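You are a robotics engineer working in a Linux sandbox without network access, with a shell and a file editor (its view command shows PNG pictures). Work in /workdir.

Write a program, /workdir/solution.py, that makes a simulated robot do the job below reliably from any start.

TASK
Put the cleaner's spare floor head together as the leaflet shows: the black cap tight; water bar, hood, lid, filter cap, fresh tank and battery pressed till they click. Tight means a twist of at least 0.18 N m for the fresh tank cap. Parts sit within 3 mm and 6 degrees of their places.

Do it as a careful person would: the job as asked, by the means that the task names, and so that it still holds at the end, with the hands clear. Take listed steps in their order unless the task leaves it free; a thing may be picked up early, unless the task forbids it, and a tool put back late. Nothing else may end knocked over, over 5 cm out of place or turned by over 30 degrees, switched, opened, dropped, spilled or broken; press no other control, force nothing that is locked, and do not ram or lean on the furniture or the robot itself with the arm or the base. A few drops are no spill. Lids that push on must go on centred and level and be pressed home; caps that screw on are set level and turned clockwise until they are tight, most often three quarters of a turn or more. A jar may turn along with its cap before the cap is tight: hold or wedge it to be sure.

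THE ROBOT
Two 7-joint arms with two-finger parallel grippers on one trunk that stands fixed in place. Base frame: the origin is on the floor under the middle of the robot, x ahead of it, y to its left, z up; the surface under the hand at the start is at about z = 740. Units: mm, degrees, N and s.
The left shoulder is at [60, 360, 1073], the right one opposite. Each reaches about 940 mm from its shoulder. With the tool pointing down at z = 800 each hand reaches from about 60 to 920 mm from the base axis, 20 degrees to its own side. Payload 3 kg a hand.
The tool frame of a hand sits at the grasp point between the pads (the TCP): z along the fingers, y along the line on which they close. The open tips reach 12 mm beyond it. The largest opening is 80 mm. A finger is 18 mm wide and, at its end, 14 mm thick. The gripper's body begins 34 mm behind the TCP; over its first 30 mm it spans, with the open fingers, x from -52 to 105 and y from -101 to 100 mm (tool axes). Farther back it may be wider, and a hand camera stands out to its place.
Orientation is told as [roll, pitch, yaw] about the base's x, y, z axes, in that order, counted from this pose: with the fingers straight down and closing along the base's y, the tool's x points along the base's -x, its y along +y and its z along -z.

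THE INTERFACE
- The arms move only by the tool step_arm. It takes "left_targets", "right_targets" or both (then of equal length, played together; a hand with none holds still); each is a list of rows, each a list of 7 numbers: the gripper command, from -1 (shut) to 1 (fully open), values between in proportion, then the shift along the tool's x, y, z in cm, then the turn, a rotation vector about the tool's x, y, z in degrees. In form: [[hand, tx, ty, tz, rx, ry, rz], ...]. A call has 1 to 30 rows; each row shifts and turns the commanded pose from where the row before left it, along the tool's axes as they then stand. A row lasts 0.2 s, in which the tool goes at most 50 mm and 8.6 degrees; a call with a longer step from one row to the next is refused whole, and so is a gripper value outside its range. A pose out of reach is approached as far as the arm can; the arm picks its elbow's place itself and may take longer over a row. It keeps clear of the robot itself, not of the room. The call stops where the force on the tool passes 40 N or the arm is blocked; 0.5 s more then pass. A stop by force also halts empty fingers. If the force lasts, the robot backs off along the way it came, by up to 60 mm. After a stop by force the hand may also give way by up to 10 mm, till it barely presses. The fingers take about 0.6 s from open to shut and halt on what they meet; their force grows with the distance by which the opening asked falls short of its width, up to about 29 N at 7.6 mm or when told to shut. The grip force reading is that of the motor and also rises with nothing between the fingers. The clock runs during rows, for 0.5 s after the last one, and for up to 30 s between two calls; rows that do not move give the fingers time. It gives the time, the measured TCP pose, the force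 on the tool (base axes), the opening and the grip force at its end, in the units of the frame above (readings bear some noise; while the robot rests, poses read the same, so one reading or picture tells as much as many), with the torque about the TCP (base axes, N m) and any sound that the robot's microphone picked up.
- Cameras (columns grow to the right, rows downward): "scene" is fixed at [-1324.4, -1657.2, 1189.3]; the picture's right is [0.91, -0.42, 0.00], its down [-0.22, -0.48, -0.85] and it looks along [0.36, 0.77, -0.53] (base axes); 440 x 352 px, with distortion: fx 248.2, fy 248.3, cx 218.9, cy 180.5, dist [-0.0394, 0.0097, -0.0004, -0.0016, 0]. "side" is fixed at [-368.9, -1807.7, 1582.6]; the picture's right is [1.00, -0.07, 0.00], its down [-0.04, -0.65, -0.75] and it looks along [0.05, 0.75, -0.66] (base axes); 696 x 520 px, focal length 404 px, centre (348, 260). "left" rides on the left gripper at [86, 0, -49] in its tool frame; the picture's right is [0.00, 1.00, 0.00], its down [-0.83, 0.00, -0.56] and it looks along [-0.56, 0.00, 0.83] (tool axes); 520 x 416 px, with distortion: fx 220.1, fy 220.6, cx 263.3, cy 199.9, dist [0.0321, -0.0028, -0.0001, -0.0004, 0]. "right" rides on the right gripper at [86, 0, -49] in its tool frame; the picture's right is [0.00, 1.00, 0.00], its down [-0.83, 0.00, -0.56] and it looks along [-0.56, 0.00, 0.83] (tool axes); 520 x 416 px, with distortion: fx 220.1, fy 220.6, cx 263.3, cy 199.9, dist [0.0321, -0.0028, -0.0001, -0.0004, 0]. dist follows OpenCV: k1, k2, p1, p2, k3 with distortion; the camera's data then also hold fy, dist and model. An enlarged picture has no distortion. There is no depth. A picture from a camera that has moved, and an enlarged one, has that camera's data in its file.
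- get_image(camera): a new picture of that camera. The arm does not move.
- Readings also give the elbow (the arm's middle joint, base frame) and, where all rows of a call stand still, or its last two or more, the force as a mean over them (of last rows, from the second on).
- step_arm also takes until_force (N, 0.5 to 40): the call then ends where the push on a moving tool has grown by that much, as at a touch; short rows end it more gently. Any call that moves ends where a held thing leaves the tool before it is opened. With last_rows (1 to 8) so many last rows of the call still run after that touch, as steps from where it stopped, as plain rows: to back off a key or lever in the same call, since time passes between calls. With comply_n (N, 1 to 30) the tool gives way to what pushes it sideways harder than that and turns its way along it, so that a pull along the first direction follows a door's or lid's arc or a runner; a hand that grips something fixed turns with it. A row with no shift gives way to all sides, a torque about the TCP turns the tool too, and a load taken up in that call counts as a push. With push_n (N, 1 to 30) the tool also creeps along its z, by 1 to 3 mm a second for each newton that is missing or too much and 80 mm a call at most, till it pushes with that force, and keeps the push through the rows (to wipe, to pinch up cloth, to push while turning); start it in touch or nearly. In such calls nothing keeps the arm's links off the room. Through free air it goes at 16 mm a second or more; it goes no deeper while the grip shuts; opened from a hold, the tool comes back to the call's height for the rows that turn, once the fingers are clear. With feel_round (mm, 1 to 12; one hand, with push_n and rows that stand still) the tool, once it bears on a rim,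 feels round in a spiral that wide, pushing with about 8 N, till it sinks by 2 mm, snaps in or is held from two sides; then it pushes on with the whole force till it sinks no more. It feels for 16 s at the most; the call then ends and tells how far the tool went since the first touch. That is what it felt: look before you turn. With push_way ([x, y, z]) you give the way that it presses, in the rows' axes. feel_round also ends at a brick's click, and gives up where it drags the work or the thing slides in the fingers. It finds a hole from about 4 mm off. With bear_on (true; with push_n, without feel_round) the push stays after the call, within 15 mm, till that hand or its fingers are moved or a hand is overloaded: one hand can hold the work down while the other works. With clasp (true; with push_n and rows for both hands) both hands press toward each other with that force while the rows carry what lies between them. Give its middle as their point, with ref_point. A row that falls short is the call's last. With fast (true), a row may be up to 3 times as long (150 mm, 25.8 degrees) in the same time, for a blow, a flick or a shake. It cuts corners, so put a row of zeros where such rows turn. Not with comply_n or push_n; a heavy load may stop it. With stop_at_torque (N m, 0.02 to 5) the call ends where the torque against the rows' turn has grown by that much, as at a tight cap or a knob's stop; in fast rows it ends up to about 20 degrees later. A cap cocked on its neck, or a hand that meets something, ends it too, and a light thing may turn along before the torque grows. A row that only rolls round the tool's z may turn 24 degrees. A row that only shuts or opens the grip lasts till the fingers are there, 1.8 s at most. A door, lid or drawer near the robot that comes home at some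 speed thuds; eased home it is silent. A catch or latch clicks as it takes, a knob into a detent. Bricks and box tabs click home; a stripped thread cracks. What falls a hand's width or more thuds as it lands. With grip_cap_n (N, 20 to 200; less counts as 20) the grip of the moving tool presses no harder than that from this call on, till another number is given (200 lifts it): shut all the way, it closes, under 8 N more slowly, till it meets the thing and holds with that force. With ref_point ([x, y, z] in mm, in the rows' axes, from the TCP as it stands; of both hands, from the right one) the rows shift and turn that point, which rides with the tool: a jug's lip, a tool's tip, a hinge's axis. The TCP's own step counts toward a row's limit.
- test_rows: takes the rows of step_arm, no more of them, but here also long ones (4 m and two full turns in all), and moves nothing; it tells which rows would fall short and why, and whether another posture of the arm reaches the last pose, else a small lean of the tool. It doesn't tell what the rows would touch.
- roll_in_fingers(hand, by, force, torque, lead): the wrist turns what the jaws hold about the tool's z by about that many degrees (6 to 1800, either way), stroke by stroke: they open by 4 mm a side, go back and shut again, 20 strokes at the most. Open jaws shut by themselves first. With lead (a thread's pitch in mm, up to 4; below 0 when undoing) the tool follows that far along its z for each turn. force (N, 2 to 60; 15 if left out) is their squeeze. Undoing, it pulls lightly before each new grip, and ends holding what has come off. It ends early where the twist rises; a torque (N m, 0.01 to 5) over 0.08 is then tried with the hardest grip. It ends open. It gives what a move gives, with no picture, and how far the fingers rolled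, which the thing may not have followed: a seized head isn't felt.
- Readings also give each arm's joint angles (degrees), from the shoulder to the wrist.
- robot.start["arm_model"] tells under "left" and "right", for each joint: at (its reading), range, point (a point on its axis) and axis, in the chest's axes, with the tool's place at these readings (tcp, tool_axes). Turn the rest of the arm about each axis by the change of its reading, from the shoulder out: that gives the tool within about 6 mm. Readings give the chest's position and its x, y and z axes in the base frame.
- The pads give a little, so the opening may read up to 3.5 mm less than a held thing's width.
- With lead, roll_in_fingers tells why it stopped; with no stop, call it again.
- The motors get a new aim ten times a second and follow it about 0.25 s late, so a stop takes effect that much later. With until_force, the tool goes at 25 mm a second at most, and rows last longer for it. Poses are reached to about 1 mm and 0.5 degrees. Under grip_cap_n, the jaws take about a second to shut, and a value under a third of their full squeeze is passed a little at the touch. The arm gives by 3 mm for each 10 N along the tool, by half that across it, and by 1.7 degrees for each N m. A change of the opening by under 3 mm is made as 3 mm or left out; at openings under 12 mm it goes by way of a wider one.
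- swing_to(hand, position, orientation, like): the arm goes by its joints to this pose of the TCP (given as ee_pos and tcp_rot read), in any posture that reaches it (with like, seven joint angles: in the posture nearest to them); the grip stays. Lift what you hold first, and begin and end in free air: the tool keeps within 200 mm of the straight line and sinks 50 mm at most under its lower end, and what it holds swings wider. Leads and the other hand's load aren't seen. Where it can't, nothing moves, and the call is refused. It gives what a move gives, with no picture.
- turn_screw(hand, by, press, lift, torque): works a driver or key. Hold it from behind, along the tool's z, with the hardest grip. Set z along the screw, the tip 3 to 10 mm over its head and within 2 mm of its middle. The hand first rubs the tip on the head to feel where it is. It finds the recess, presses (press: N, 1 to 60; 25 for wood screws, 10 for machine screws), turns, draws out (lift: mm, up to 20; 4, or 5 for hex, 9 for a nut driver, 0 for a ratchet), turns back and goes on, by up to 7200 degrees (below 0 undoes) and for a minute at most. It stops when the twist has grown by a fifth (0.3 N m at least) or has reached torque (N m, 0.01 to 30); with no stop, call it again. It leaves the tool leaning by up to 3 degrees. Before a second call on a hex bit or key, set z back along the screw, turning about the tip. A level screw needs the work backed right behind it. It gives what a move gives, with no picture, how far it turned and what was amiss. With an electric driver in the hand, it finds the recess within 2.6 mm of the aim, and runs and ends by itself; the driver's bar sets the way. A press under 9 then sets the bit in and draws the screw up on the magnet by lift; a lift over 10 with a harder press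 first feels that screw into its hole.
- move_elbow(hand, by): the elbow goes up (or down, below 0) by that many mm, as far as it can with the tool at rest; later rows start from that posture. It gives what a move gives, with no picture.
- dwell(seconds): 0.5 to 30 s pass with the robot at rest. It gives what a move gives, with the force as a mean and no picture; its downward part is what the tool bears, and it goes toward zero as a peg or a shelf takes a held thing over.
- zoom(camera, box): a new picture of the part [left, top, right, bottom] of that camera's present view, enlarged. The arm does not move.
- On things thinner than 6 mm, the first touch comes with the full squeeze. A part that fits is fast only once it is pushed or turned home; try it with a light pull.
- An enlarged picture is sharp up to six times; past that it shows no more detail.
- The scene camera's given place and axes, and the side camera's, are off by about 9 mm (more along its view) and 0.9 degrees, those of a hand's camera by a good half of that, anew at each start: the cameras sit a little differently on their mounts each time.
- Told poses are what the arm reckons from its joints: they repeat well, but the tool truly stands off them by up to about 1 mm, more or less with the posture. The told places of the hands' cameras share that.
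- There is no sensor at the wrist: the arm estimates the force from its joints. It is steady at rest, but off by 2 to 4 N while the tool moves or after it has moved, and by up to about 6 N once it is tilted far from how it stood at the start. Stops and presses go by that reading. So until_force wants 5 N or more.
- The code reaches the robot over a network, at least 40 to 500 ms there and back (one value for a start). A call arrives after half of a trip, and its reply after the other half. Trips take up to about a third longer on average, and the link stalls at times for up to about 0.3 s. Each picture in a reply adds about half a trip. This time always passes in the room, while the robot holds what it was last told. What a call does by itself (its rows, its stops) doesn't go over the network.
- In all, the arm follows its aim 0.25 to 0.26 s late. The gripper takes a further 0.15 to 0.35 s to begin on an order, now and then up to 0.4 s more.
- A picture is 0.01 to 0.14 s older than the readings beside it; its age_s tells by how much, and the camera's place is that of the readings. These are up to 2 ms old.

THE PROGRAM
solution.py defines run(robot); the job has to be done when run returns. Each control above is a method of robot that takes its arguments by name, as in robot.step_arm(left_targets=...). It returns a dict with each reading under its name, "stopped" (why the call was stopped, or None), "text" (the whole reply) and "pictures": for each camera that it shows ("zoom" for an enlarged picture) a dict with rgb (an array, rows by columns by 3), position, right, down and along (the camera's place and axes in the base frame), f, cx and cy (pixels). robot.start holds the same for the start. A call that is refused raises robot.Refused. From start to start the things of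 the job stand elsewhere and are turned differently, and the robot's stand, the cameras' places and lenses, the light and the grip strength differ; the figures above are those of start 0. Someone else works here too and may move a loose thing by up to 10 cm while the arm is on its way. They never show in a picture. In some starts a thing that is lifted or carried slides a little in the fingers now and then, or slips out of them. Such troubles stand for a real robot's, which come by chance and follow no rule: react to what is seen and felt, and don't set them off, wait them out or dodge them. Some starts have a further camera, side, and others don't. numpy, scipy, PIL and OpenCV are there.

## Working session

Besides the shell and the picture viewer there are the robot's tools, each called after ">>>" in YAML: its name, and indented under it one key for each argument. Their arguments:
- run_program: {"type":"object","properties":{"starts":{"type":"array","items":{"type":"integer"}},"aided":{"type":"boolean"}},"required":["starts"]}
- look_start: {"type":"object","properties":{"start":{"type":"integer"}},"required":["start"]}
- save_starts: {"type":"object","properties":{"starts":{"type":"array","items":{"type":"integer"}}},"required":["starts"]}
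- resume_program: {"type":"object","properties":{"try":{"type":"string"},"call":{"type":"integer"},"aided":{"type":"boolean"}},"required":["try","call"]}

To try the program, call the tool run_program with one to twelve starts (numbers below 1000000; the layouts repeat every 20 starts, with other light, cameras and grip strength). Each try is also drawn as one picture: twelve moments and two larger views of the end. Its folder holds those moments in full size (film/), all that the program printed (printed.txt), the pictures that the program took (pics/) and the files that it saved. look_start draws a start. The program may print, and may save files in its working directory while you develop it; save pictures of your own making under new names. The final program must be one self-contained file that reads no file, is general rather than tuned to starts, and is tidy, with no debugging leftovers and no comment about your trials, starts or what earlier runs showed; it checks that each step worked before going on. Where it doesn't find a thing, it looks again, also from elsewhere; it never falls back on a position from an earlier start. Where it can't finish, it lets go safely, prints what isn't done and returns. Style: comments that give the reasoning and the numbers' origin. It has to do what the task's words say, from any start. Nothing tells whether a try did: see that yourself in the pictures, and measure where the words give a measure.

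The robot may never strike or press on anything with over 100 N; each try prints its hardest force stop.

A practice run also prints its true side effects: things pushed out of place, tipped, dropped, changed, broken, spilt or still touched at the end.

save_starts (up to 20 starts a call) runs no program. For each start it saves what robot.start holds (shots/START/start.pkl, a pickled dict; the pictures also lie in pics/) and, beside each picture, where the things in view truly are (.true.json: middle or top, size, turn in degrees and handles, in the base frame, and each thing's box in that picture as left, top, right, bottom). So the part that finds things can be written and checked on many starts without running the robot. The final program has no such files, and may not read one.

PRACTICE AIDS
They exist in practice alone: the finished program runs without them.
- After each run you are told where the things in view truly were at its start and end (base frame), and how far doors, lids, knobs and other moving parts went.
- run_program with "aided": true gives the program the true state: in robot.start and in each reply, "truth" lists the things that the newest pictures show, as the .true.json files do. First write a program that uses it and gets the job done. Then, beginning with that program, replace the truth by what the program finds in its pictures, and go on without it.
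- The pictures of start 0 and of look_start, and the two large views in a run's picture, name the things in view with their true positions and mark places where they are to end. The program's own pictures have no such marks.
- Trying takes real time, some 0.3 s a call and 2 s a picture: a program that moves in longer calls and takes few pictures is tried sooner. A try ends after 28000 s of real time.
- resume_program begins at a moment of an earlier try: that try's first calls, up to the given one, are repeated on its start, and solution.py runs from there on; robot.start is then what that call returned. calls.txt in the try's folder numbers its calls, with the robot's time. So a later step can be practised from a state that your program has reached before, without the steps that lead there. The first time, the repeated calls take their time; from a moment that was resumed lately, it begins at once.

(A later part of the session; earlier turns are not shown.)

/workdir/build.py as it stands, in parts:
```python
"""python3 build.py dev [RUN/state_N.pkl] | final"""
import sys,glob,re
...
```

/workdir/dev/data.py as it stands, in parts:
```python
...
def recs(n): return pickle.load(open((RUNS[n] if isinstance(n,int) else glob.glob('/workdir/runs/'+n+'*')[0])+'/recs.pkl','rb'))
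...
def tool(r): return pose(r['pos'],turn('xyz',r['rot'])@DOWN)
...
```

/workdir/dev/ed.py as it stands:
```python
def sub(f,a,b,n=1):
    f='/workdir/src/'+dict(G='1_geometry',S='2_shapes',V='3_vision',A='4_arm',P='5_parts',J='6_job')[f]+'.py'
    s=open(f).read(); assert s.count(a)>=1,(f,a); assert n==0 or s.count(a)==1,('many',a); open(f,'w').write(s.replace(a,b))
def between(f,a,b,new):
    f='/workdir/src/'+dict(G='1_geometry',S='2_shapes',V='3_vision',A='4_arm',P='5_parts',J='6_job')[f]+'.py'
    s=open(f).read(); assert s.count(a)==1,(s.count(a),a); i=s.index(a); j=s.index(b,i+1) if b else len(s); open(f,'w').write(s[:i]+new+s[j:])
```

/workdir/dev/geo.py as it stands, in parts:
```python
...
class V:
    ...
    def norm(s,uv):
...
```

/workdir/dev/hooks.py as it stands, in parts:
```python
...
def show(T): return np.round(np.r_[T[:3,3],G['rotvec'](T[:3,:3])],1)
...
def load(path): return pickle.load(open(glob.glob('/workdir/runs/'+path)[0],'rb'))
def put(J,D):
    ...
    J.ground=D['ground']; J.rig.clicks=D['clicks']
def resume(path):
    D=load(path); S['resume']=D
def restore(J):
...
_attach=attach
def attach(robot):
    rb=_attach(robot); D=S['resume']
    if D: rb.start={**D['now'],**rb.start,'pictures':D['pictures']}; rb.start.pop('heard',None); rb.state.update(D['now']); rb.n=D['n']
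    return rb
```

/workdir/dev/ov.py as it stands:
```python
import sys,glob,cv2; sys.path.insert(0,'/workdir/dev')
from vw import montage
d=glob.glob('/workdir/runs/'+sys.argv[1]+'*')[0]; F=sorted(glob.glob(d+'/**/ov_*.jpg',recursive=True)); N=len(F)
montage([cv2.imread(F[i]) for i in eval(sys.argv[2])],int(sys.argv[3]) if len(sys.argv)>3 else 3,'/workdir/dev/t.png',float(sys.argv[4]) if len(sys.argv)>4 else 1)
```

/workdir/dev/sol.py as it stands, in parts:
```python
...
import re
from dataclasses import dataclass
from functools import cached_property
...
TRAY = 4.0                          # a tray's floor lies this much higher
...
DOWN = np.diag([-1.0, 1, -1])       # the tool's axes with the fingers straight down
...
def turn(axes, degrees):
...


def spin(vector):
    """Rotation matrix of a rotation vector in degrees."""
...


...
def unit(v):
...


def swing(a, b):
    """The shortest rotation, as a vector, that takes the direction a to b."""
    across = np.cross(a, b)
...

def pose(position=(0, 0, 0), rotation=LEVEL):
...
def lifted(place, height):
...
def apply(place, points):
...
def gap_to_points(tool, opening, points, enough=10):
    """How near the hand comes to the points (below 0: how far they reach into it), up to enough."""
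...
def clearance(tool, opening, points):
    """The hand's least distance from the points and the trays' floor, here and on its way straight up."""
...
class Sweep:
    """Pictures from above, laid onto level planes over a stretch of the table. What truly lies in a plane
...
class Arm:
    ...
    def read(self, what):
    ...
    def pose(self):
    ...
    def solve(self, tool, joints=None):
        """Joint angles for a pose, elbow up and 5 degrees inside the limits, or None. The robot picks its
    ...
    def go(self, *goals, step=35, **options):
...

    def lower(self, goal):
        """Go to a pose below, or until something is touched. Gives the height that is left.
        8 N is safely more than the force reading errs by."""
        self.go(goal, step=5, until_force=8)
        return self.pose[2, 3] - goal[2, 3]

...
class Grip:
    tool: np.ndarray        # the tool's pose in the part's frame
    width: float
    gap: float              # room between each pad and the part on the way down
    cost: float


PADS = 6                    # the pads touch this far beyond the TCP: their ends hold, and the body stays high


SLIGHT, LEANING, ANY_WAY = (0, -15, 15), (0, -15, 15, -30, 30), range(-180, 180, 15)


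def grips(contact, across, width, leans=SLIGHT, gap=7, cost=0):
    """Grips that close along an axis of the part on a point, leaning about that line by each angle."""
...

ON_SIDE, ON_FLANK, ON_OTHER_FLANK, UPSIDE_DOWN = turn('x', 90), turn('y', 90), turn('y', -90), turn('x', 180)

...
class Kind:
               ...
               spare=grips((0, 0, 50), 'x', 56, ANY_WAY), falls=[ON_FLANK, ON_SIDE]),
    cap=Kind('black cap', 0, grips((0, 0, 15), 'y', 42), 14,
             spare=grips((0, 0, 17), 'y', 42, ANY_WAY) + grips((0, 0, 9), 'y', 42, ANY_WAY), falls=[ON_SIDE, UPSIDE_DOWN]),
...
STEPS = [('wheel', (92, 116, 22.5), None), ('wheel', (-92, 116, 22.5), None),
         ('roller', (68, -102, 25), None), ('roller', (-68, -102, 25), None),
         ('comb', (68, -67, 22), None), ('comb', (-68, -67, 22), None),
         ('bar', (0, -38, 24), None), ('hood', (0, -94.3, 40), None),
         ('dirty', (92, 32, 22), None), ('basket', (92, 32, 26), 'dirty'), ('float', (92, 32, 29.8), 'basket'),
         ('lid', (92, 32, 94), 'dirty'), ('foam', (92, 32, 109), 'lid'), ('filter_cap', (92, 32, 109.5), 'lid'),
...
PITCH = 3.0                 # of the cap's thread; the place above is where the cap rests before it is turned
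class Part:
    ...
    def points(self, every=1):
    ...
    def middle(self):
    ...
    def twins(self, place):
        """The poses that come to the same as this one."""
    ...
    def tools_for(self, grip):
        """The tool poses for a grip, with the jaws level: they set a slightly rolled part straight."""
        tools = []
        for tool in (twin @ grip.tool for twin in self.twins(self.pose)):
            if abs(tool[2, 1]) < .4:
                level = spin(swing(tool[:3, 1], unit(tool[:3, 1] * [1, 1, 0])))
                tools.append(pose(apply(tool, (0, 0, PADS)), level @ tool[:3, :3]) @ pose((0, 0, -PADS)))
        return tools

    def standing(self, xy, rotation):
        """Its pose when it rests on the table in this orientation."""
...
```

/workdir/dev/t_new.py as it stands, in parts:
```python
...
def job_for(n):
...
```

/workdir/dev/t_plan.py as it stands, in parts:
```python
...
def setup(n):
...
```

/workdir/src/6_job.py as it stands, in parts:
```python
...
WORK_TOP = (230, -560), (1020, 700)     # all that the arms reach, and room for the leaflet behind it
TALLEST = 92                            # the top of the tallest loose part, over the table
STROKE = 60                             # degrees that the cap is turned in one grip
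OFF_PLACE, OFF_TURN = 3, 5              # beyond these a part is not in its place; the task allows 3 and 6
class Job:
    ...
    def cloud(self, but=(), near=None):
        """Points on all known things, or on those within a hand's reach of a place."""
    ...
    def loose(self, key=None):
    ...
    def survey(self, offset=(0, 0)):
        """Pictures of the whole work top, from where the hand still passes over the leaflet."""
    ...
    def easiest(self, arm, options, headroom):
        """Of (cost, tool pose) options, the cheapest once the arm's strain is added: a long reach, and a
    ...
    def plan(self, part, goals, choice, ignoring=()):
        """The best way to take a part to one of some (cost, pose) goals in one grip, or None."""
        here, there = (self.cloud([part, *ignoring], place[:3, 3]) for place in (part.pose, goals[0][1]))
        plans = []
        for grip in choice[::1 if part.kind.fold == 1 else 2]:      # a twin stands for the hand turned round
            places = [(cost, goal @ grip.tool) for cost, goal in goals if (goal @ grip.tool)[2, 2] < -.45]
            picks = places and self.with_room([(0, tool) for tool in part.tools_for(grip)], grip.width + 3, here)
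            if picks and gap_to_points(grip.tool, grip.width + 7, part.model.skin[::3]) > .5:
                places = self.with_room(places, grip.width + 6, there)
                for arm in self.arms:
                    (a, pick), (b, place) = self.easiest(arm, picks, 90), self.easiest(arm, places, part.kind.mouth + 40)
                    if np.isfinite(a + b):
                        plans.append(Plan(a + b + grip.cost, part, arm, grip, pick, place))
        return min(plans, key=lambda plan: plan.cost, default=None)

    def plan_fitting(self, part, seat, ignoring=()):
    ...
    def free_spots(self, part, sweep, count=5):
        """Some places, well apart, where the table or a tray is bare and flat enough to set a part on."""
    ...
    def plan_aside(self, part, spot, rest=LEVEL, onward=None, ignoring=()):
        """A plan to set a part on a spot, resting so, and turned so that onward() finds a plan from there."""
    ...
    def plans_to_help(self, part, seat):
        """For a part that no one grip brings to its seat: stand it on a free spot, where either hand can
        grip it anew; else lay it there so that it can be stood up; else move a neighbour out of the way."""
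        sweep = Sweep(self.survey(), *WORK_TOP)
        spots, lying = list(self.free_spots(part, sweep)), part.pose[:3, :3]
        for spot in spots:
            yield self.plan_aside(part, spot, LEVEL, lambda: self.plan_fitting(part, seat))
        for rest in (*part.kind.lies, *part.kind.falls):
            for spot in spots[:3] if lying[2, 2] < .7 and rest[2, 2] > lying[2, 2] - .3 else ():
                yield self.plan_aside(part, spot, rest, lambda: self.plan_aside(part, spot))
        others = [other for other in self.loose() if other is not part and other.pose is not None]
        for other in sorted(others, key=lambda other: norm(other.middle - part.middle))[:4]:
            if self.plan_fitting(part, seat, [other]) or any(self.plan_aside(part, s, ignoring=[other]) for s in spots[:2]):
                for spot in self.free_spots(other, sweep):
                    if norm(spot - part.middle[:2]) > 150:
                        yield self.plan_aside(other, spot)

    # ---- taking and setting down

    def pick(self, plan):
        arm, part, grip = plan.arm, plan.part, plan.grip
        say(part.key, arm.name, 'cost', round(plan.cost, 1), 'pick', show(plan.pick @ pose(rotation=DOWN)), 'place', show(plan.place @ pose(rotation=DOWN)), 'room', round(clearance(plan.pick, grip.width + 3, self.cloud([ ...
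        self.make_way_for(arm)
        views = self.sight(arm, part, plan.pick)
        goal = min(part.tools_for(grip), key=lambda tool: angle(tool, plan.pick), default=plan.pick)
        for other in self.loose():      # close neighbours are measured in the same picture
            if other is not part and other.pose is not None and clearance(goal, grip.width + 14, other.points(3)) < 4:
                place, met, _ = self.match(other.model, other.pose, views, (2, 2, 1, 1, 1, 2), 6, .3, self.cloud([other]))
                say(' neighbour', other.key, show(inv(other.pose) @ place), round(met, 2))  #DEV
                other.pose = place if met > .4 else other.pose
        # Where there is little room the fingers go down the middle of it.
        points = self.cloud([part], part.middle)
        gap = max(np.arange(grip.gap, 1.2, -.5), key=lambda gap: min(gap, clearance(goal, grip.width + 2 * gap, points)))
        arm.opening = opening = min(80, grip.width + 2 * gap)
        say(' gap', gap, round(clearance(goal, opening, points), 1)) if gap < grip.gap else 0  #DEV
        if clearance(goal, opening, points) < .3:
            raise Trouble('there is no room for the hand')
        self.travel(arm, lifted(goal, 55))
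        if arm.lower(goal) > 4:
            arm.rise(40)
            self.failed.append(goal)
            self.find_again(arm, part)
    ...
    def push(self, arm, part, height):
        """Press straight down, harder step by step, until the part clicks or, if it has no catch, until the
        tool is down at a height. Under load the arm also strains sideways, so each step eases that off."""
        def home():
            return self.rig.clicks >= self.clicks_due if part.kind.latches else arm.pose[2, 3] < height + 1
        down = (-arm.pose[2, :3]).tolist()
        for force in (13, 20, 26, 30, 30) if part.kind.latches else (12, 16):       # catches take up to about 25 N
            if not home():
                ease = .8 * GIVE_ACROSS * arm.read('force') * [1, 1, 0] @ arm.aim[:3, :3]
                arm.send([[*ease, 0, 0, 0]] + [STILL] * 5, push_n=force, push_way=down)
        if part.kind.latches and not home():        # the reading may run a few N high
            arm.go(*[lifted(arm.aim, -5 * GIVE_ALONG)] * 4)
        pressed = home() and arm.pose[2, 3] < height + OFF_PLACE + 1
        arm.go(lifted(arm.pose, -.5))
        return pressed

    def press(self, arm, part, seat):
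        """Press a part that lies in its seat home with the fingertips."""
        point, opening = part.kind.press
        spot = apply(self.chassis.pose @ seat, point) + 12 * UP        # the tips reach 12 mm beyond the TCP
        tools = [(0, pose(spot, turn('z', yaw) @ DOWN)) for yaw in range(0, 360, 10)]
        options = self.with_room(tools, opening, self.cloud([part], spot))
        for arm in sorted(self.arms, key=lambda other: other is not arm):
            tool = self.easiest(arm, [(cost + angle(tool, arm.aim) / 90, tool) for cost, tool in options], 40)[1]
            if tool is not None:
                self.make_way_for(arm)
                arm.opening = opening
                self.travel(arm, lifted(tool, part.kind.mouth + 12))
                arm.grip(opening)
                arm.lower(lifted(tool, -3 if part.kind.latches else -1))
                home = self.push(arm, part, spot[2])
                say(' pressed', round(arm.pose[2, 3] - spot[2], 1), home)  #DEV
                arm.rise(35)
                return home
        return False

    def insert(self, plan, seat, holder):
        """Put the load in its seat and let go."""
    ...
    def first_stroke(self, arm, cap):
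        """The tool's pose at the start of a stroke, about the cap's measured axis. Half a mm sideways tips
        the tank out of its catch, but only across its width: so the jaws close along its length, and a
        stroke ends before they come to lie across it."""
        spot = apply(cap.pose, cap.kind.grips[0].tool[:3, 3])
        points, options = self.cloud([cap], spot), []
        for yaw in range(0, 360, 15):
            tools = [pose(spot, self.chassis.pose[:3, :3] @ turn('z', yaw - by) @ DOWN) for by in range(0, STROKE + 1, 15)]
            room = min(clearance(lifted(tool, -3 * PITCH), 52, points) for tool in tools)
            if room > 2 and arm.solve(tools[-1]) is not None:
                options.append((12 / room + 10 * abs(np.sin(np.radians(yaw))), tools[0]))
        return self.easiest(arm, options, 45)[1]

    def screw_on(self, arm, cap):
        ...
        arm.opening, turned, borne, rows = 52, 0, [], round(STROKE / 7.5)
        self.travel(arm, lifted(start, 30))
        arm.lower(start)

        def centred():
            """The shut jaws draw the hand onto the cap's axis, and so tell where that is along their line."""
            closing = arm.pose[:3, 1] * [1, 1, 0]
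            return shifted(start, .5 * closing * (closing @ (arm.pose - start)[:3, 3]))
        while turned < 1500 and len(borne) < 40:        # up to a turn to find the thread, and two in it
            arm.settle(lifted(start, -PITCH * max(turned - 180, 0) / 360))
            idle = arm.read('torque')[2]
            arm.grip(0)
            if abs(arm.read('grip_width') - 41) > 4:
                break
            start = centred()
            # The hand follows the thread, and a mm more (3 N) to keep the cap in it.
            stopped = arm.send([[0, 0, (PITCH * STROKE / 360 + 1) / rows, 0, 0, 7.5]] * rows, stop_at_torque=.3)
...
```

View /workdir/dev/t.png

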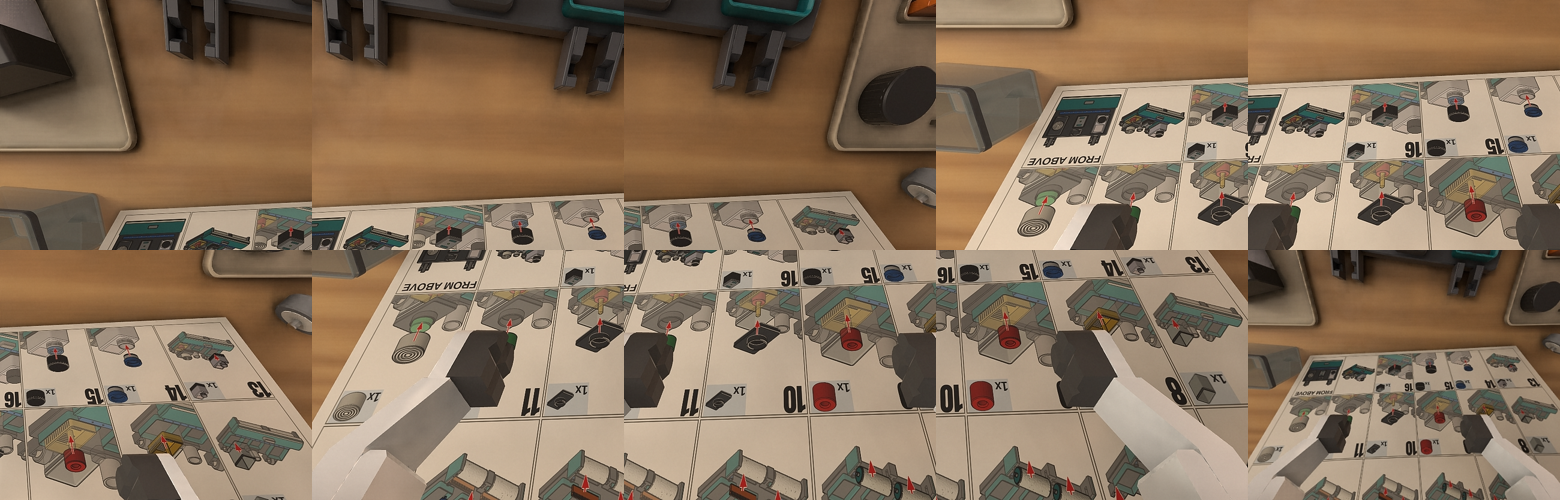

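```bash
cd /workdir; cat > dev/t_state.py <<'E'
import sys; sys.path.insert(0,'/workdir/dev')
from t_new import *
def state(path,n):
    J=job_for(n); D=hooks.load(path); hooks.put(J,D); J.rig.now.update(D['now']); return J
E
python3 - <<'E'
import sys; sys.path.insert(0,'/workdir/dev')
from t_state import *
J=state('026_start33/state_1.pkl',33)
p=J.loose('wheel')[0]; print(hooks.show(p.pose))
seat=pose(STEPS[1][1]); 
g=p.kind.grips[0]
here=J.cloud([p],p.pose[:3,3]); 
print([round(clearance(t,g.width+3,here),1) for t in p.tools_for(g)])
for d in p.kind.drops:
    goals=[lifted(t,d)@g.tool for t in p.twins(J.chassis.pose@seat)]
    there=J.cloud([p],goals[0][:3,3])
    print(d,[(round(clearance(t,g.width+6,there),1),[a.solve(t) is not None for a in J.arms]) for t in goals])
print(J.plan_fitting(p,seat))
for q in J.parts: print(q.key,q.middle.round(),end='; ')
E
```

```text
[643.9 270.8 763.4   0.1  -0.  161.2]
[np.float64(-10.1), np.float64(-10.1), np.float64(-10.4), np.float64(-8.1), np.float64(-8.1), np.float64(-10.4), np.float64(-8.2), np.float64(0.5), np.float64(0.5), np.float64(-8.2)]
4 [(np.float64(3.0), [True, True]), (np.float64(3.0), [True, True]), (np.float64(0.4), [True, True]), (np.float64(-2.2), [True, True]), (np.float64(-2.2), [True, True]), (np.float64(0.4), [True, True]), (np.float64(-1.6), [True, True]), (np.float64(-9.7), [True, True]), (np.float64(-9.7), [False, True]), (np.float64(-1.6), [True, True])]
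7 [(np.float64(6.0), [True, True]), (np.float64(6.0), [True, True]), (np.float64(3.4), [True, True]), (np.float64(0.4), [True, True]), (np.float64(0.4), [True, True]), (np.float64(3.4), [True, True]), (np.float64(0.5), [True, True]), (np.float64(-7.1), [True, True]), (np.float64(-7.1), [False, True]), (np.float64(0.5), [True, True])]
10 [(np.float64(9.0), [True, True]), (np.float64(9.0), [True, True]), (np.float64(6.4), [True, True]), (np.float64(3.2), [True, True]), (np.float64(3.2), [True, True]), (np.float64(6.4), [True, True]), (np.float64(3.5), [True, True]), (np.float64(-5.5), [True, True]), (np.float64(-5.5), [False, True]), (np.float64(3.5), [True, True])]
13 [(10, [True, True]), (10, [True, True]), (np.float64(9.4), [True, True]), (np.float64(6.2), [True, True]), (np.float64(6.2), [True, True]), (np.float64(9.4), [True, True]), (np.float64(6.5), [True, True]), (np.float64(-3.3), [True, True]), (np.float64(-3.3), [False, True]), (np.float64(6.5), [True, True])]
16 [(10, [True, True]), (10, [True, True]), (10, [True, True]), (np.float64(9.2), [True, True]), (np.float64(9.2), [True, True]), (10, [True, True]), (np.float64(9.5), [True, True]), (np.float64(-0.8), [True, True]), (np.float64(-0.8), [False, True]), (np.float64(9.4), [True, True])]
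None
chassis [446.  -4. 782.]; leaflet [780.  33. 875.]; hood [451. 400. 763.]; bar [ 314. -331.  756.]; roller [407. 258. 767.]; roller [330. 258. 768.]; basket [ 552. -418.  777.]; float [ 377. -313.  755.]; foam [ 370. -232.  755.]; comb [468. 258. 758.]; comb [509. 258. 755.]; sieve [ 360. -363.  754.]; filter_cap [ 441. -235.  758.]; fresh [ 550. -329.  788.]; battery [ 443. -323.  767.]; lid [ 424. -418.  757.]; dirty [ 550. -240.  784.]; cap [573. 214. 758.]; wheel [565. -92. 763.]; wheel [644. 271. 763.]; 
```

```bash
cd /workdir; sed -n 1,75p src/2_shapes.py; grep -n "leaflet" -A6 src/2_shapes.py | head -30; grep -n "def hand_boxes" -A60 src/2_shapes.py
```

```text
# ------------------------------------------------------------------------------------------------ shapes

class Solid:
    """A skin stretched over a stack of closed rings. Its colours are those of the first end, each band
    and the last end; the colour 'mark' is a print, which gives edges but no surface."""

    def __init__(self, rings, colour, closed=(True, True)):
        self.rings, self.closed = np.array(rings, float), closed
        self.colours = colour if isinstance(colour, list) else [colour] * (len(rings) + 1)

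    def at(self, position=(0, 0, 0), rotation=LEVEL):
        rings = self.rings @ rotation.T + position
        return Solid(rings if np.linalg.det(rotation) > 0 else rings[:, ::-1], self.colours, self.closed)

    def normals(self):
        """Outward normals: of the first end, of each band's facets, and of the last end."""
        rings, onward = self.rings, np.roll(self.rings, -1, 1)
        bands = unit(np.cross(onward[:-1] - rings[1:], onward[1:] - rings[:-1]))
        first, last = (unit(np.cross(rings[k], onward[k]).sum(0)) for k in (0, -1))
        return -first, bands, last

    def edges(self):
        """Each edge's two ends, the normals of the two faces that meet in it, and its colour."""
        rings, (first, bands, last) = self.rings, self.normals()
        # An open end stands on a level surface or lies in one.
        ends = [np.broadcast_to(n if closed else UP, bands[:1].shape) for n, closed in zip((first, last), self.closed)]
        faces = np.concatenate([ends[0], bands, ends[1]])
        pairs = ((rings, rings[:-1]), (np.roll(rings, -1, 1), rings[1:]),
                 (faces[:-1], np.roll(bands, 1, 1)), (faces[1:], bands))
        colours = np.repeat(self.colours[1:] + self.colours[1:-1], rings.shape[1])
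        return [np.concatenate(pair).reshape(-1, 3) for pair in pairs] + [colours]

    def patches(self, step):
        """Points about a step apart over each band and closed end, with their normals and colours."""
        rings, onward, (first, bands, last) = self.rings, np.roll(self.rings, -1, 1), self.normals()
        sides = norm(onward - rings, axis=2)
        for k, normals in enumerate(bands):
            counts = (sides[k:k + 2].max(0) / step).astype(int) + 1
            facet = np.repeat(np.arange(len(counts)), counts)
            along = np.concatenate([(np.arange(n) + .5) / n for n in counts])[:, None]
            low, high = (rings[i, facet] * (1 - along) + onward[i, facet] * along for i in (k, k + 1))
            rows = int(norm(rings[k + 1] - rings[k], axis=1).max() / step) + 1
            points = np.concatenate([low + (high - low) * (i + .5) / rows for i in range(rows)])
            yield points, np.tile(normals[facet], (rows, 1)), np.full(len(points), self.colours[k + 1])
        for k, normal in ((0, first), (-1, last)):
            if self.closed[k]:
                longest = unit((onward[k] - rings[k])[sides[k].argmax()])
                basis = np.array([longest, np.cross(normal, longest)])
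                flat = (rings[k] - rings[k, 0]) @ basis.T
                counts = (np.ptp(flat, axis=0) / step).astype(int) + 1
                cell, inside = np.ptp(flat, axis=0) / counts, np.zeros(counts[::-1], np.uint8)
                cv2.fillPoly(inside, [np.round(((flat - flat.min(0)) / cell - .5) * 16).astype(np.int32)], 1, shift=4)
                points = rings[k, 0] + (flat.min(0) + (np.argwhere(inside)[:, ::-1] + .5) * cell) @ basis
                yield points, np.tile(normal, (len(points), 1)), np.full(len(points), self.colours[k])


OPEN = (False, False)


def lathe(profile, colour, closed=(True, True)):
    """A body of revolution about z, from (radius, height) pairs."""
    around = np.arange(32) * np.pi / 16
    return Solid([np.c_[r * np.cos(around), r * np.sin(around), np.full(32, z)] for r, z in profile], colour, closed)


def block(half_x, half_y, radius, profile, colour, closed=(True, True)):
    """A block with rounded corners, from (inset, height) pairs."""
    rings, around = [], np.linspace(0, np.pi / 2, 6)
    for inset, z in profile:
        r = max(radius - inset, .2)
        corner = np.c_[half_x - inset - r + r * np.cos(around), half_y - inset - r + r * np.sin(around)]
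        rings.append(np.c_[np.vstack([corner, corner[::-1] * [-1, 1], -corner, corner[::-1] * [1, -1]]), np.full(24, z)])
    return Solid(rings, colour, closed)


148:    leaflet=Model([box(-212, 212, 0, 1, 0, 300, 'paper').at((0, 0, 3), turn('x', -30)),
149-                   box(-212, 212, 2, 190, 0, 2, 'paper')], 3),
150-    wheel=Model([axled([(22, 6.5), (20.5, 8), (15, 8), (15, 8.1), (4, 8.1), (4, 14), (3, 15)],
151-                       ['tyre'] * 3 + ['hub'] * 2 + ['steel'] * 3)]),
152-    roller=Model([axled([(23, 50), (21, 52), (21, 53), (5, 53), (5, 62)], ['fleece'] * 2 + ['teal'] * 2 + ['steel'] * 2)]),
153-    comb=Model([box(-50, 50, -4, 4, 0, 28, 'orange'),
154-                *(box(x - 1.1, x + 1.1, -4, 4, 20, 28, 'mark') for x in np.linspace(-45.7, 45.7, 18))]),
185:def hand_boxes(opening):
186-    """The hand as boxes in the tool frame, (low, high) along x, y and z: each finger from its tip back,
187-    the body, its plug, the camera and the wrist. From the task's figures and the fingers' own outline."""
188-    finger = [(-8.8, 8.8, 0, 14.3, -6.5, 12), (-9.5, 9.5, 7.5, 19, -12, -6.5),
189-              (-10, 10, 10, 22, -17, -12), (-10.5, 10.5, 12.5, 25, -34, -17)]
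190-    half = opening / 2
191-    boxes = [(x0, x1, y0 + half, y1 + half, z0, z1) for x0, x1, y0, y1, z0, z1 in finger]
192-    boxes += [(x0, x1, -y1, -y0, z0, z1) for x0, x1, y0, y1, z0, z1 in boxes]
193-    boxes += [(-23, 23, -102, 102, -55, -34), (-31, 31, -102, 102, -110, -55), (-52, -29, -18, 18, -83, -45),
194-              (23, 115, -16, 16, -90, -45), (-55, 55, -55, 55, -260, -100)]
195-    return np.array(boxes, float).reshape(-1, 3, 2)
196-
197-
198-def corners(boxes):
199-    return boxes[..., [0, 1, 2], CORNERS]
200-
201-
202-def gap_to_points(tool, opening, points, enough=10):
203-    """How near the hand comes to the points (below 0: how far they reach into it), up to enough."""
204-    boxes, gap = hand_boxes(opening), enough
205-    lowest = apply(tool, corners(boxes))[..., 2].min()
206-    local = apply(inv(tool), points[points[:, 2] > lowest - enough])
207-    local = local[((local > boxes[:, :, 0].min(0) - enough) & (local < boxes[:, :, 1].max(0) + enough)).all(1)]
208-    for bounds in boxes:
209-        near = local[(local[:, 2] > bounds[2, 0] - enough) & (local[:, 2] < bounds[2, 1] + enough)]
210-        if len(near):
211-            out = np.maximum(bounds[:, 0] - near, near - bounds[:, 1])
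212-            gap = min(gap, np.where(out.max(1) > 0, norm(np.maximum(out, 0), axis=1), out.max(1)).min())
213-    return gap
214-
215-
216-def clearance(tool, opening, points):
217-    """The hand's least distance from the points and the trays' floor, here and on its way straight up."""
218-    gap = apply(tool, corners(hand_boxes(opening)))[..., 2].min() - TABLE - TRAY
219-    for height in (0, 30, 70):
220-        if gap > 0:
221-            gap = min(gap, gap_to_points(lifted(tool, height), opening, points))
222-    return gap
223-
224-
```

```bash
cd /workdir; python3 dev/ov.py 026_start33 "[9,10,11,12]" 2; ls runs/026_start33/film | head -20 | tr '\n' ' '
```

```text
00_0s.png 01_26s.png 02_65s.png 03_91s.png 04_126s.png 05_148s.png 06_213s.png 07_279s.png 08_382s.png 09_541s.png 10_666s.png 11_820s.png 
```

View /workdir/dev/t.png

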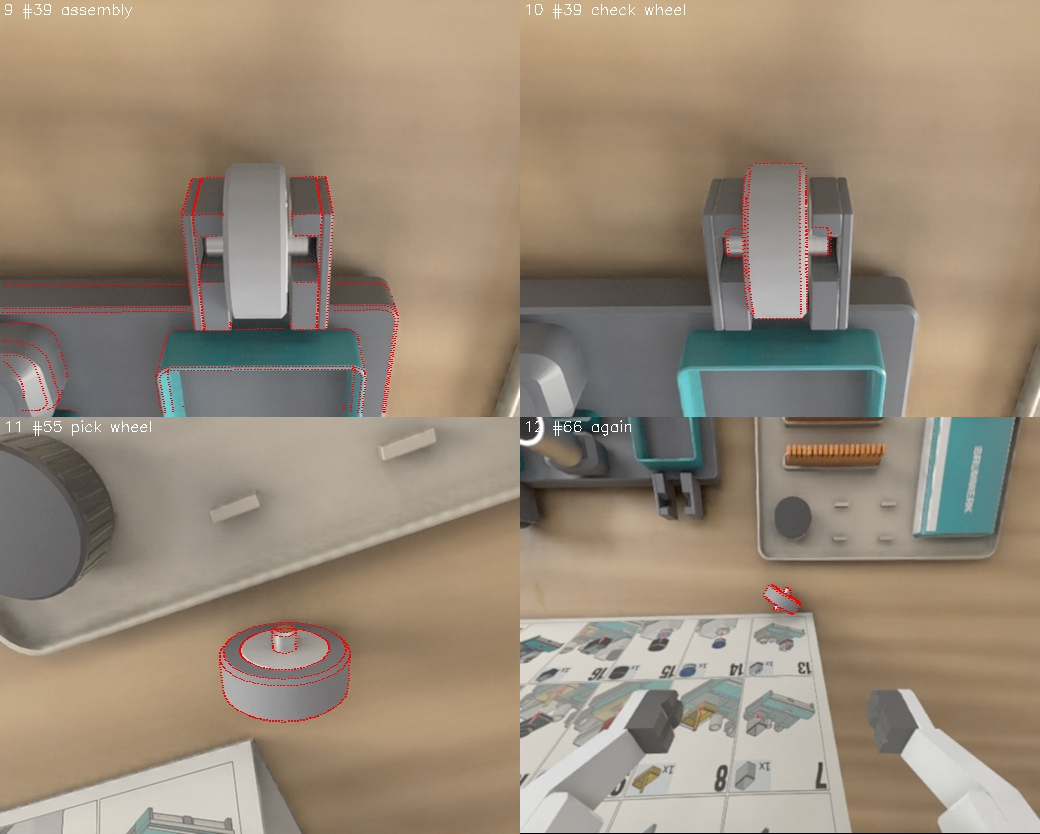

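```bash
cd /workdir; python3 - <<'E'
import sys; sys.path.insert(0,'/workdir/dev')
from t_state import *
J=state('026_start33/state_1.pkl',33)
p=J.loose('wheel')[0]; p.pose=pose((662.7,203.9,763.6),turn('z',148.6)); print(hooks.show(J.parts[1].pose))
here=J.cloud([p],p.pose[:3,3]); 
for g in p.kind.grips+p.kind.spare[::2]:
    T=[t for t in p.tools_for(g) if t[2,2]<-.45]
    if T: print(g.width,[(int(np.degrees(np.arccos(-t[2,2]))),round(float(clearance(t,g.width+3,here)),1)) for t in T], gap_to_points(g.tool,g.width+7,p.model.skin[::3]))
E
grep -h -m1 -o "leaflet[^;]*" runs/026_start33/printed.txt; python3 - <<'E'
import pickle
R=pickle.load(open('/workdir/runs/026_start33/recs.pkl','rb'))
for r in R[10:25]:
    for t in r['truth'] or []:
        if 'leaf' in str(t): print(t); raise SystemExit
E
```

```text
[685.2  30.8 743.3  -0.1  -0.3 -88.7]
16 [(0, -15.0), (0, -15.0), (15, -10.4), (15, -23.4), (15, -23.4), (15, -10.4), (29, -10.4), (29, -27.5), (29, -27.5), (29, -10.4)] 3.3999999999999986
16 [(0, -15.0), (0, -15.0), (15, -10.4), (15, -23.4), (15, -23.4), (15, -10.4), (29, -10.4), (29, -27.5), (29, -27.5), (29, -10.4)] 3.399999999999997
44 [(59, -54.5), (59, -54.5), (59, -54.5), (59, -54.5), (59, -54.5), (59, -54.5)] 3.5528404788911168
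44 [(45, -25.7), (45, -25.7), (45, -25.7), (45, -25.7), (45, -25.7), (45, -25.7)] 3.5528404788911168
44 [(29, -29.5), (29, 0.2), (29, -29.5), (29, 0.2), (29, -29.5), (29, 0.2)] 3.5528404788911168
44 [(15, -15.9), (15, 0.0), (15, -15.9), (15, 0.0), (15, -15.9), (15, 0.0)] 3.5528404788911168
44 [(0, -15.9), (0, 0.1), (0, -15.9), (0, 0.1), (0, -15.9), (0, 0.1)] 3.5528404788911168
44 [(15, -7.7), (15, -13.1), (15, -7.7), (15, -13.1), (15, -7.7), (15, -13.1)] 3.5528404788911168
44 [(29, 0.2), (29, -29.5), (29, 0.2), (29, -29.5), (29, 0.2), (29, -29.5)] 3.5528404788911168
44 [(45, -0.6), (45, -54.3), (45, -0.6), (45, -54.3), (45, -0.6), (45, -54.3)] 3.5528404788911168
44 [(59, -2.7), (59, -32.7), (59, -2.7), (59, -32.7), (59, -2.7), (59, -32.7)] 3.5528404788911168
```

```bash
cd /workdir; cat > dev/e.py <<'E'
from ed import *
sub('G','from dataclasses import dataclass','from dataclasses import dataclass, replace')
sub('P','''    cost: float


PADS''','''    cost: float
    slant: tuple = (0, 0)   # the hand comes turned so far about its x and z; the jaws then set the part square

    @property
    def span(self):
        """The part's width as the slanted pads meet it."""
        return self.width + abs(np.sin(np.radians(self.slant))) @ [24, 18]


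PADS''')
sub('P','''ON_SIDE, ON_FLANK''','''def slanted(choice):
    """Grips for a part that stands too close to something for the hand to come square to it."""
    return [replace(grip, slant=(roll, skew), cost=grip.cost + np.hypot(roll, skew) / 5)
            for roll in LEANING for skew in SLIGHT if roll or skew for grip in choice]


ON_SIDE, ON_FLANK''')
sub('P','''                level = spin(swing(tool[:3, 1], unit(tool[:3, 1] * [1, 1, 0])))
                tools.append(pose(apply(tool, (0, 0, PADS)), level @ tool[:3, :3]) @ pose((0, 0, -PADS)))''','''                level = spin(swing(tool[:3, 1], unit(tool[:3, 1] * [1, 1, 0]))) @ tool[:3, :3]
                tools.append(pose(apply(tool, (0, 0, PADS)), level @ turn('xz', grip.slant)) @ pose((0, 0, -PADS)))''')
sub('J','''for tool in part.tools_for(grip)], grip.width + 3, here)
            if picks and gap''','''for tool in part.tools_for(grip)], grip.span + 3, here)
            if picks and grip.span < 75 and gap''')
sub('J','''clearance(goal, grip.width + 14, other''','''clearance(goal, grip.span + 14, other''')
sub('J','''clearance(goal, grip.width + 2 * gap, points)))
        arm.opening = opening = min(80, grip.width + 2 * gap)''','''clearance(goal, grip.span + 2 * gap, points)))
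        arm.opening = opening = min(80, grip.span + 2 * gap)''')
sub('J','''                        yield self.plan_aside(other, spot)
''','''                        yield self.plan_aside(other, spot)
        for spot in spots[:3]:
            goals = [(0, lifted(part.standing(spot, turn('z', yaw) @ lying), TRAY + 1)) for yaw in range(0, 360, 45)]
            yield self.plan(part, goals, slanted([*part.kind.grips, *part.kind.spare]))
''')
sub('J','''grip it anew; else lay it there so that it can be stood up; else move a neighbour out of the way."""''','''grip it anew; else lay it there so that it can be stood up; else move a neighbour out of the way;
        else draw it out of its corner with a slanted grip."""''')
# gentler presses
sub('J','for force in (13, 20, 26, 30, 30) if part.kind.latches else (12, 16):       # catches take up to about 25 N','for force in (11, 15, 19, 23, 27, 30, 30) if part.kind.latches else (12, 16):       # catches take up to 25 N')
sub('J','''                arm.lower(lifted(tool, -3 if part.kind.latches else -1))''','''                # A catch that gives under a hand that is still going lets the hard fingertips strike home.
                arm.lower(lifted(tool, -3 if part.kind.latches else -1), step=1.5)''')
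sub('A','''    def lower(self, goal):''','''    def lower(self, goal, step=5):''')
sub('A','''self.go(goal, step=5, until_force=8)''','''self.go(goal, step=step, until_force=8)''')
E
python3 dev/e.py; python3 build.py dev -; cat > dev/t_mover.py <<'E'
import sys; sys.path.insert(0,'/workdir/dev')
from t_plan import *
import io,contextlib
rng=np.random.default_rng(int(sys.argv[2]))
for n in eval(sys.argv[1]):
    J=setup(n); out=[]; cnt=0; t=time.time(); sw=Sweep(J.survey(),*WORK_TOP); import sol; sol.Sweep=lambda *a:sw
    for key,place,inside in STEPS:
        seat=pose(place); p=J.loose(key)[-1]; T0=p.pose; others=J.cloud([p]); others=others[others[:,2]<p.points()[:,2].max()+5]; tree=cKDTree(others[:,:2])
        ch=cv2.convexHull(J.chassis.points(5)[:,:2].astype(np.float32))
        keep=[q for q in J.loose(key) if q is not p]
        for k in range(3):
            for _ in range(30):
                a=rng.uniform(0,6.28); d=rng.uniform(30,100); m=apply(T0,p.model.middle)
                p.pose=pose(m+[d*np.cos(a),d*np.sin(a),0],turn('z',rng.uniform(-30,30)))@pose(-m)@T0
                if tree.query(p.points(5)[:,:2])[0].min()>4: break
            else: continue
            cnt+=1; T1={q:q.pose for q in J.parts}; at=p.middle.round()[:2].astype(int); how=[]; t1=time.time()
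            for j in range(5):
                if J.plan_fitting(p,seat): break
                pl=next((pl for pl in J.plans_to_help(p,seat) if pl),None)
                if not pl: how.append('NONE'); break
                how.append(pl.part.key if pl.part is not p else 'slant%s'%(pl.grip.slant,) if any(pl.grip.slant) else 'relay')
                pl.part.pose=lifted(pl.place@inv(pl.grip.tool),-3)
            else: how.append('LOOP')
            if set(how)-{'relay'}: out.append(f'{key}{at}{how} {time.time()-t1:.0f}s')
            for q in J.parts: q.pose=T1[q]
        p.seat=seat; p.pose=J.chassis.pose@seat
    print(n,cnt,f'{time.time()-t:.0f}s',*out,sep=' | ',flush=True); sol.Sweep=Sweep
E
export OMP_NUM_THREADS=1 OPENBLAS_NUM_THREADS=1; (timeout 550 python3 dev/t_mover.py "[100,101,102,103,104,105,106,107]" 1 > dev/o1.txt 2>&1 &); timeout 550 python3 dev/t_mover.py "[108,109,111,113,115,116,117,119]" 2 > dev/o2.txt 2>&1; cat dev/o1.txt dev/o2.txt
```

```text
100 | 54 | 42s
101 | 54 | 26s | roller[434 334]['NONE'] 1s | roller[477 272]['NONE'] 1s
102 | 54 | 31s | roller[429 437]['NONE'] 2s | comb[605 394]['cap'] 2s
103 | 54 | 38s | roller[307 465]['slant(-15, 0)'] 9s | roller[324 477]['slant(15, 0)'] 9s
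104 | 54 | 55s | roller[479 389]['slant(15, 15)'] 2s | comb[539 326]['comb'] 1s
105 | 53 | 31s | roller[491 393]['roller'] 2s | roller[516 317]['slant(0, 15)'] 3s | lid[ 555 -278]['battery'] 2s
106 | 54 | 32s | roller[424 307]['slant(0, 15)'] 3s | comb[540 333]['cap'] 2s | comb[484 302]['comb'] 1s
107 | 54 | 33s | dirty[ 547 -111]['fresh'] 3s | dirty[ 557 -111]['fresh'] 3s
108 | 54 | 113s | roller[438 248]['comb'] 1s | comb[484 274]['comb'] 1s | foam[ 320 -112]['NONE'] 86s
109 | 54 | 37s | roller[260 479]['NONE'] 7s
111 | 54 | 35s
113 | 54 | 27s
115 | 54 | 53s | bar[ 377 -195]['sieve'] 2s
116 | 54 | 35s | roller[488 251]['comb'] 1s | comb[593 281]['cap'] 2s | comb[595 278]['cap'] 2s | comb[585 269]['cap'] 2s | dirty[ 616 -196]['fresh'] 3s
117 | 54 | 40s
119 | 54 | 49s
```

```bash
cd /workdir; cat > dev/e.py <<'E'
from ed import *
between('J','''        for other in sorted(others, key=lambda other: norm(other.middle - part.middle))[:4]:''','''        for spot in spots[:3]:
            goals''','''        others.sort(key=lambda other: norm(other.points(9) - part.middle, axis=1).min())
        for count, other in enumerate(others[:5], 1):
            gone = others[:count]       # the one whose going makes room is surely in the way
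            if self.plan_fitting(part, seat, gone) or any(self.plan_aside(part, spot, ignoring=gone) for spot in spots[:2]):
                for spot in self.free_spots(other, sweep):
                    if norm(spot - part.middle[:2]) > 150:
                        yield self.plan_aside(other, spot)
''')
sub('P',"cap=Kind('black cap', 0, grips((0, 0, 15), 'y', 42), 14,","cap=Kind('black cap', 0, grips((0, 0, 15), 'y', 42), 14, (6,),")
sub('J',"STROKE = 60  ","STROKE = 30  ")
between('J','''        """The tool's pose at the start of a stroke''','''        return self.easiest(arm, options, 45)''','''        """The tool's pose at the start of a stroke, about the cap's measured axis. Half a mm sideways tips
        the tank out of its catch, but only across its width: so the jaws close along its length, and turn
        only a little to either side of that."""
        spot = apply(cap.pose, cap.kind.grips[0].tool[:3, 3])
        points, options = self.cloud([cap], spot), []
        for yaw in range(0, 360, 15):
            tools = [pose(spot, self.chassis.pose[:3, :3] @ turn('z', yaw + by * STROKE) @ DOWN) for by in (.5, 0, -.5)]
            room = min(clearance(lifted(tool, -3 * PITCH), 52, points) for tool in tools)
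            if room > 2 and arm.solve(tools[-1]) is not None:
                options.append((12 / room + 10 * abs(np.sin(np.radians(yaw))), tools[0]))
''')
sub('J','len(borne) < 40:','len(borne) < 60:')
E
python3 dev/e.py; grep -h 'step 16' runs/026_start{22,30,31,32,34}/moves.txt; cat >> dev/hooks.py <<'E'
def resume_by_time(pattern):
    S['pattern']=pattern
E
python3 build.py dev '026_start22/state_16.pkl'; sed -n 1,12p runs/026_start22/calls.txt
```

```text
[step 16 at call 289, 754 s]
[step 16 at call 327, 729 s]
[step 16 at call 292, 746 s]
[step 16 at call 272, 656 s]
[step 16 at call 275, 649 s]
1 3.1 s step_arm
2 5.2 s step_arm
3 7.5 s step_arm
4 7.8 s zoom
5 10.0 s step_arm
6 10.3 s zoom
7 10.6 s zoom
8 11.1 s get_image
9 13.3 s step_arm
10 13.6 s get_image
11 16.6 s step_arm
12 16.9 s get_image
```

```bash
cd /workdir; python3 - <<'E'
s=open('dev/hooks.py').read()
s=s.replace("def resume_by_time(pattern):\n    S['pattern']=pattern\n","")
s=s.replace("""def resume(path):
    D=load(path); S['resume']=D""","""def resume(path):
    S['pattern']=path""")
s=s.replace("""    rb=_attach(robot); D=S['resume']
""","""    rb=_attach(robot)
    if S.get('pattern') and robot.start['time_s']>0:
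        for f in sorted(glob.glob('/workdir/runs/'+S['pattern']+'*/state_*.pkl'),reverse=True):
            D=pickle.load(open(f,'rb'))
            if abs(D['now']['time_s']-robot.start['time_s'])<.35 and all(np.abs(np.subtract(D['now'][k],robot.start[k])).max()<1.5 for k in('left_ee_pos','right_ee_pos')): S['resume']=D; print('resumed',f,file=rb.file); break
        else: raise SystemExit('no state')
    D=S['resume']
""")
open('dev/hooks.py','w').write(s)
E
python3 build.py dev 026
```

```text
(no output)
```

>>> resume_program:
  try: "026_start22"
  call: 289
  aided: true

```text
start 22: the program ran to its end; ended at 965 s after 208 calls; force stops 0; side effects: none; picture: runs/027_start22/film.png
truly, at the start (base frame, mm): floor head chassis middle [476.0, 152.0, 778.0], turned 99.0 degrees; rear wheel middle [756.0, 427.0, 762.0], turned 109.0 degrees; short roller middle [379.0, 409.0, 767.0], turned -90.0 degrees; lint comb middle [519.0, 409.0, 758.0], turned -90.0 degrees; rear wheel middle [699.0, 468.0, 762.0], turned -34.0 degrees; short roller middle [456.0, 409.0, 767.0], turned -90.0 degrees; lint comb middle [561.0, 409.0, 758.0], turned -90.0 degrees; small dirty-water tank middle [607.0, -85.0, 783.0], turned -88.0 degrees; dirt basket middle [616.0, -263.0, 777.0], turned -88.0 degrees; red float middle [416.0, -157.0, 756.0], turned 87.0 degrees; foam filter middle [427.0, -84.0, 755.0], turned -88.0 degrees; inlet sieve middle [422.0, -214.0, 755.0], turned -88.0 degrees; water bar middle [354.0, -197.0, 755.0], turned -95.0 degrees; roller hood middle [502.0, 550.0, 763.0], turned 0.0 degrees; dirty tank lid middle [488.0, -268.0, 757.0], turned -88.0 degrees; filter cap middle [499.0, -83.0, 757.0], turned -88.0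 degrees
truly, at the end (base frame, mm): floor head chassis middle [476.0, 152.0, 778.0], turned 99.0 degrees; rear wheel middle [375.0, 43.0, 763.0], turned 99.0 degrees; short roller middle [588.0, 100.0, 765.0], turned 99.0 degrees; lint comb middle [553.0, 96.0, 776.0], turned -82.0 degrees; rear wheel middle [347.0, 226.0, 763.0], turned -81.0 degrees; short roller middle [566.0, 235.0, 765.0], turned -81.0 degrees; lint comb middle [532.0, 230.0, 776.0], turned -81.0 degrees; small dirty-water tank middle [431.0, 238.0, 801.0], turned -81.0 degrees; dirt basket middle [432.0, 239.0, 799.0], turned -81.0 degrees; red float middle [432.0, 239.0, 782.0], turned 52.0 degrees; foam filter middle [431.0, 239.0, 860.0], turned -46.0 degrees; inlet sieve middle [481.0, 60.0, 847.0], turned -38.0 degrees; water bar middle [514.0, 158.0, 776.0], turned -81.0 degrees; roller hood middle [570.0, 167.0, 799.0], turned 99.0 degrees; dirty tank lid middle [431.0, 238.0, 848.0], turned -81.0 degrees; filter cap middle [431.0, 238.0, 863.0], turned -48.0 degrees
ALL DONE 959.5 clicks 6
```

```bash
cd /workdir; python3 dev/summ.py 027; grep -v '^   #' runs/027*/moves.txt | cut -c1-150 | head -60 | awk '/turned/{printf "%s %s|",$2,$NF; next} {print}'
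```

```text
027_start22 | <ALL DONE 959.5 clicks 6> | [' turned 1094 [-0.15  0.33  0.47  0.22  0.47  0.62] 0.58 clicks 5']
resumed /workdir/runs/026_start22/state_16.pkl
[step 16 at call 289, 611 s]
cap left cost 2.9 pick [623.8 365.4 764.8   0.3   0.4 -75.3] place [481.4  60.  870.7   0.1   0.1 -96.2] room 8.7 7.9
 seen [ 0.   0.   1.2 -1.3  0.  -1.5] 0.73 0.64 [0.63 0.66]
 held [ 0.1  0.  -0.8  0.2  1.8  0. ] 0.54 wide [ 0.1 -0.8  1.8] 0.54
 seat [0.1 0.3 0.7] 0.48
 holder [0.  0.  0.2] 0.65
 short 0.7 off [0.2 0.6] drop 6.0
 check [ 0.   0.   0.1  0.5  1.6 -0.1] 0.75 0.59 free [ 0.1  0.   0.3  0.6  1.8 -0.6] 0.77
 check [-0.3  0.2 -0.4 -0.   1.2  0.2] 0.7 0.64 free [-0.4  0.2 -0.4 -0.2  1.5  0.6] 0.7
30 5|60 5|90 5|120 5|156 5|186 5|216 5|247 5|276 5|307 5|337 5|367 5|397 5|427 5|457 5|487 5|517 5|547 5|577 5|607 5|637 5|667 5|697 5|727 5|757 5|787 5|817 5|847 5|877 5|907 5|937 5|967 5|997 5|1027 5|1057 5|1094 5|[step 17 at call 474, 1259 s]
battery right cost 4.7 pick [ 504.  -172.   794.7   -0.6    0.6   92. ] place [462.3 150.9 834.8   0.2  -0.   99. ] room 10 6.0
 seen [ 2.5 -0.4  0.1 -0.3 -1.4  0.3] 0.79 0.65 [0.55 0.61]
 held [ 0.4  0.  -0.1  0.1 -0.1 -0.1] 0.64 wide [ 0.4 -0.2 -0.1] 0.64
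 seat [ 0.2 -1.1 -0.5] 0.62
 short -0.5 off [ 0.7 -0.2] drop 21.0
 pressed 0.0 True
ALL DONE 959.5 clicks 6
```

>>> resume_program:
  try: "026_start33"
  call: 39
  aided: true

```text
start 33: the program ran to its end; ended at 973 s after 502 calls; force stops 0; side effects: none; picture: runs/028_start33/film.png
truly, at the start (base frame, mm): floor head chassis middle [445.0, -5.0, 778.0], turned -88.0 degrees; rear wheel middle [573.0, 327.0, 766.0], turned -90.0 degrees; short roller middle [331.0, 259.0, 767.0], turned -90.0 degrees; lint comb middle [469.0, 259.0, 758.0], turned -90.0 degrees; rear wheel middle [645.0, 272.0, 762.0], turned 162.0 degrees; short roller middle [408.0, 259.0, 767.0], turned -90.0 degrees; lint comb middle [511.0, 259.0, 758.0], turned -90.0 degrees; small dirty-water tank middle [550.0, -239.0, 783.0], turned -90.0 degrees; dirt basket middle [552.0, -417.0, 777.0], turned -90.0 degrees; red float middle [378.0, -311.0, 756.0], turned 107.0 degrees; foam filter middle [370.0, -231.0, 755.0], turned -90.0 degrees; inlet sieve middle [360.0, -361.0, 755.0], turned -90.0 degrees; water bar middle [314.0, -329.0, 757.0], turned -90.0 degrees; roller hood middle [452.0, 400.0, 763.0], turned 0.0 degrees; dirty tank lid middle [424.0, -417.0, 757.0], turned -90.0 degrees; filter cap middle [442.0, -233.0, 757.0], turned -90.0 degrees
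truly, at the end (base frame, mm): floor head chassis middle [445.0, -4.0, 778.0], turned -88.0 degrees; rear wheel middle [565.0, -92.0, 763.0], turned 92.0 degrees; short roller middle [341.0, 60.0, 765.0], turned -88.0 degrees; rear wheel middle [557.0, 91.0, 763.0], turned -87.0 degrees; small dirty-water tank middle [481.0, -95.0, 801.0], turned -88.0 degrees; dirt basket middle [481.0, -94.0, 799.0], turned -88.0 degrees; red float middle [482.0, -94.0, 782.0], turned -177.0 degrees; foam filter middle [482.0, -94.0, 860.0], turned -88.0 degrees; inlet sieve middle [451.0, 88.0, 846.0], turned 53.0 degrees; water bar middle [407.0, -6.0, 776.0], turned -88.0 degrees; roller hood middle [350.0, -8.0, 799.0], turned -88.0 degrees; dirty tank lid middle [481.0, -95.0, 848.0], turned -88.0 degrees; filter cap middle [481.0, -95.0, 863.0], turned -104.0 degrees; small fresh-water tank middle [473.0, 89.0, 806.0], turned -89.0 degrees; fresh tank cap middle [450.0, 88.0, 847.0], turned -112.0 degrees; battery pack middle [459.0, -4.0, 786.0], turned -87.0 degrees
TROUBLE wheel the jaws did not close on it
TROUBLE wheel it is not where it was
ALL DONE 968.2 clicks 6
```

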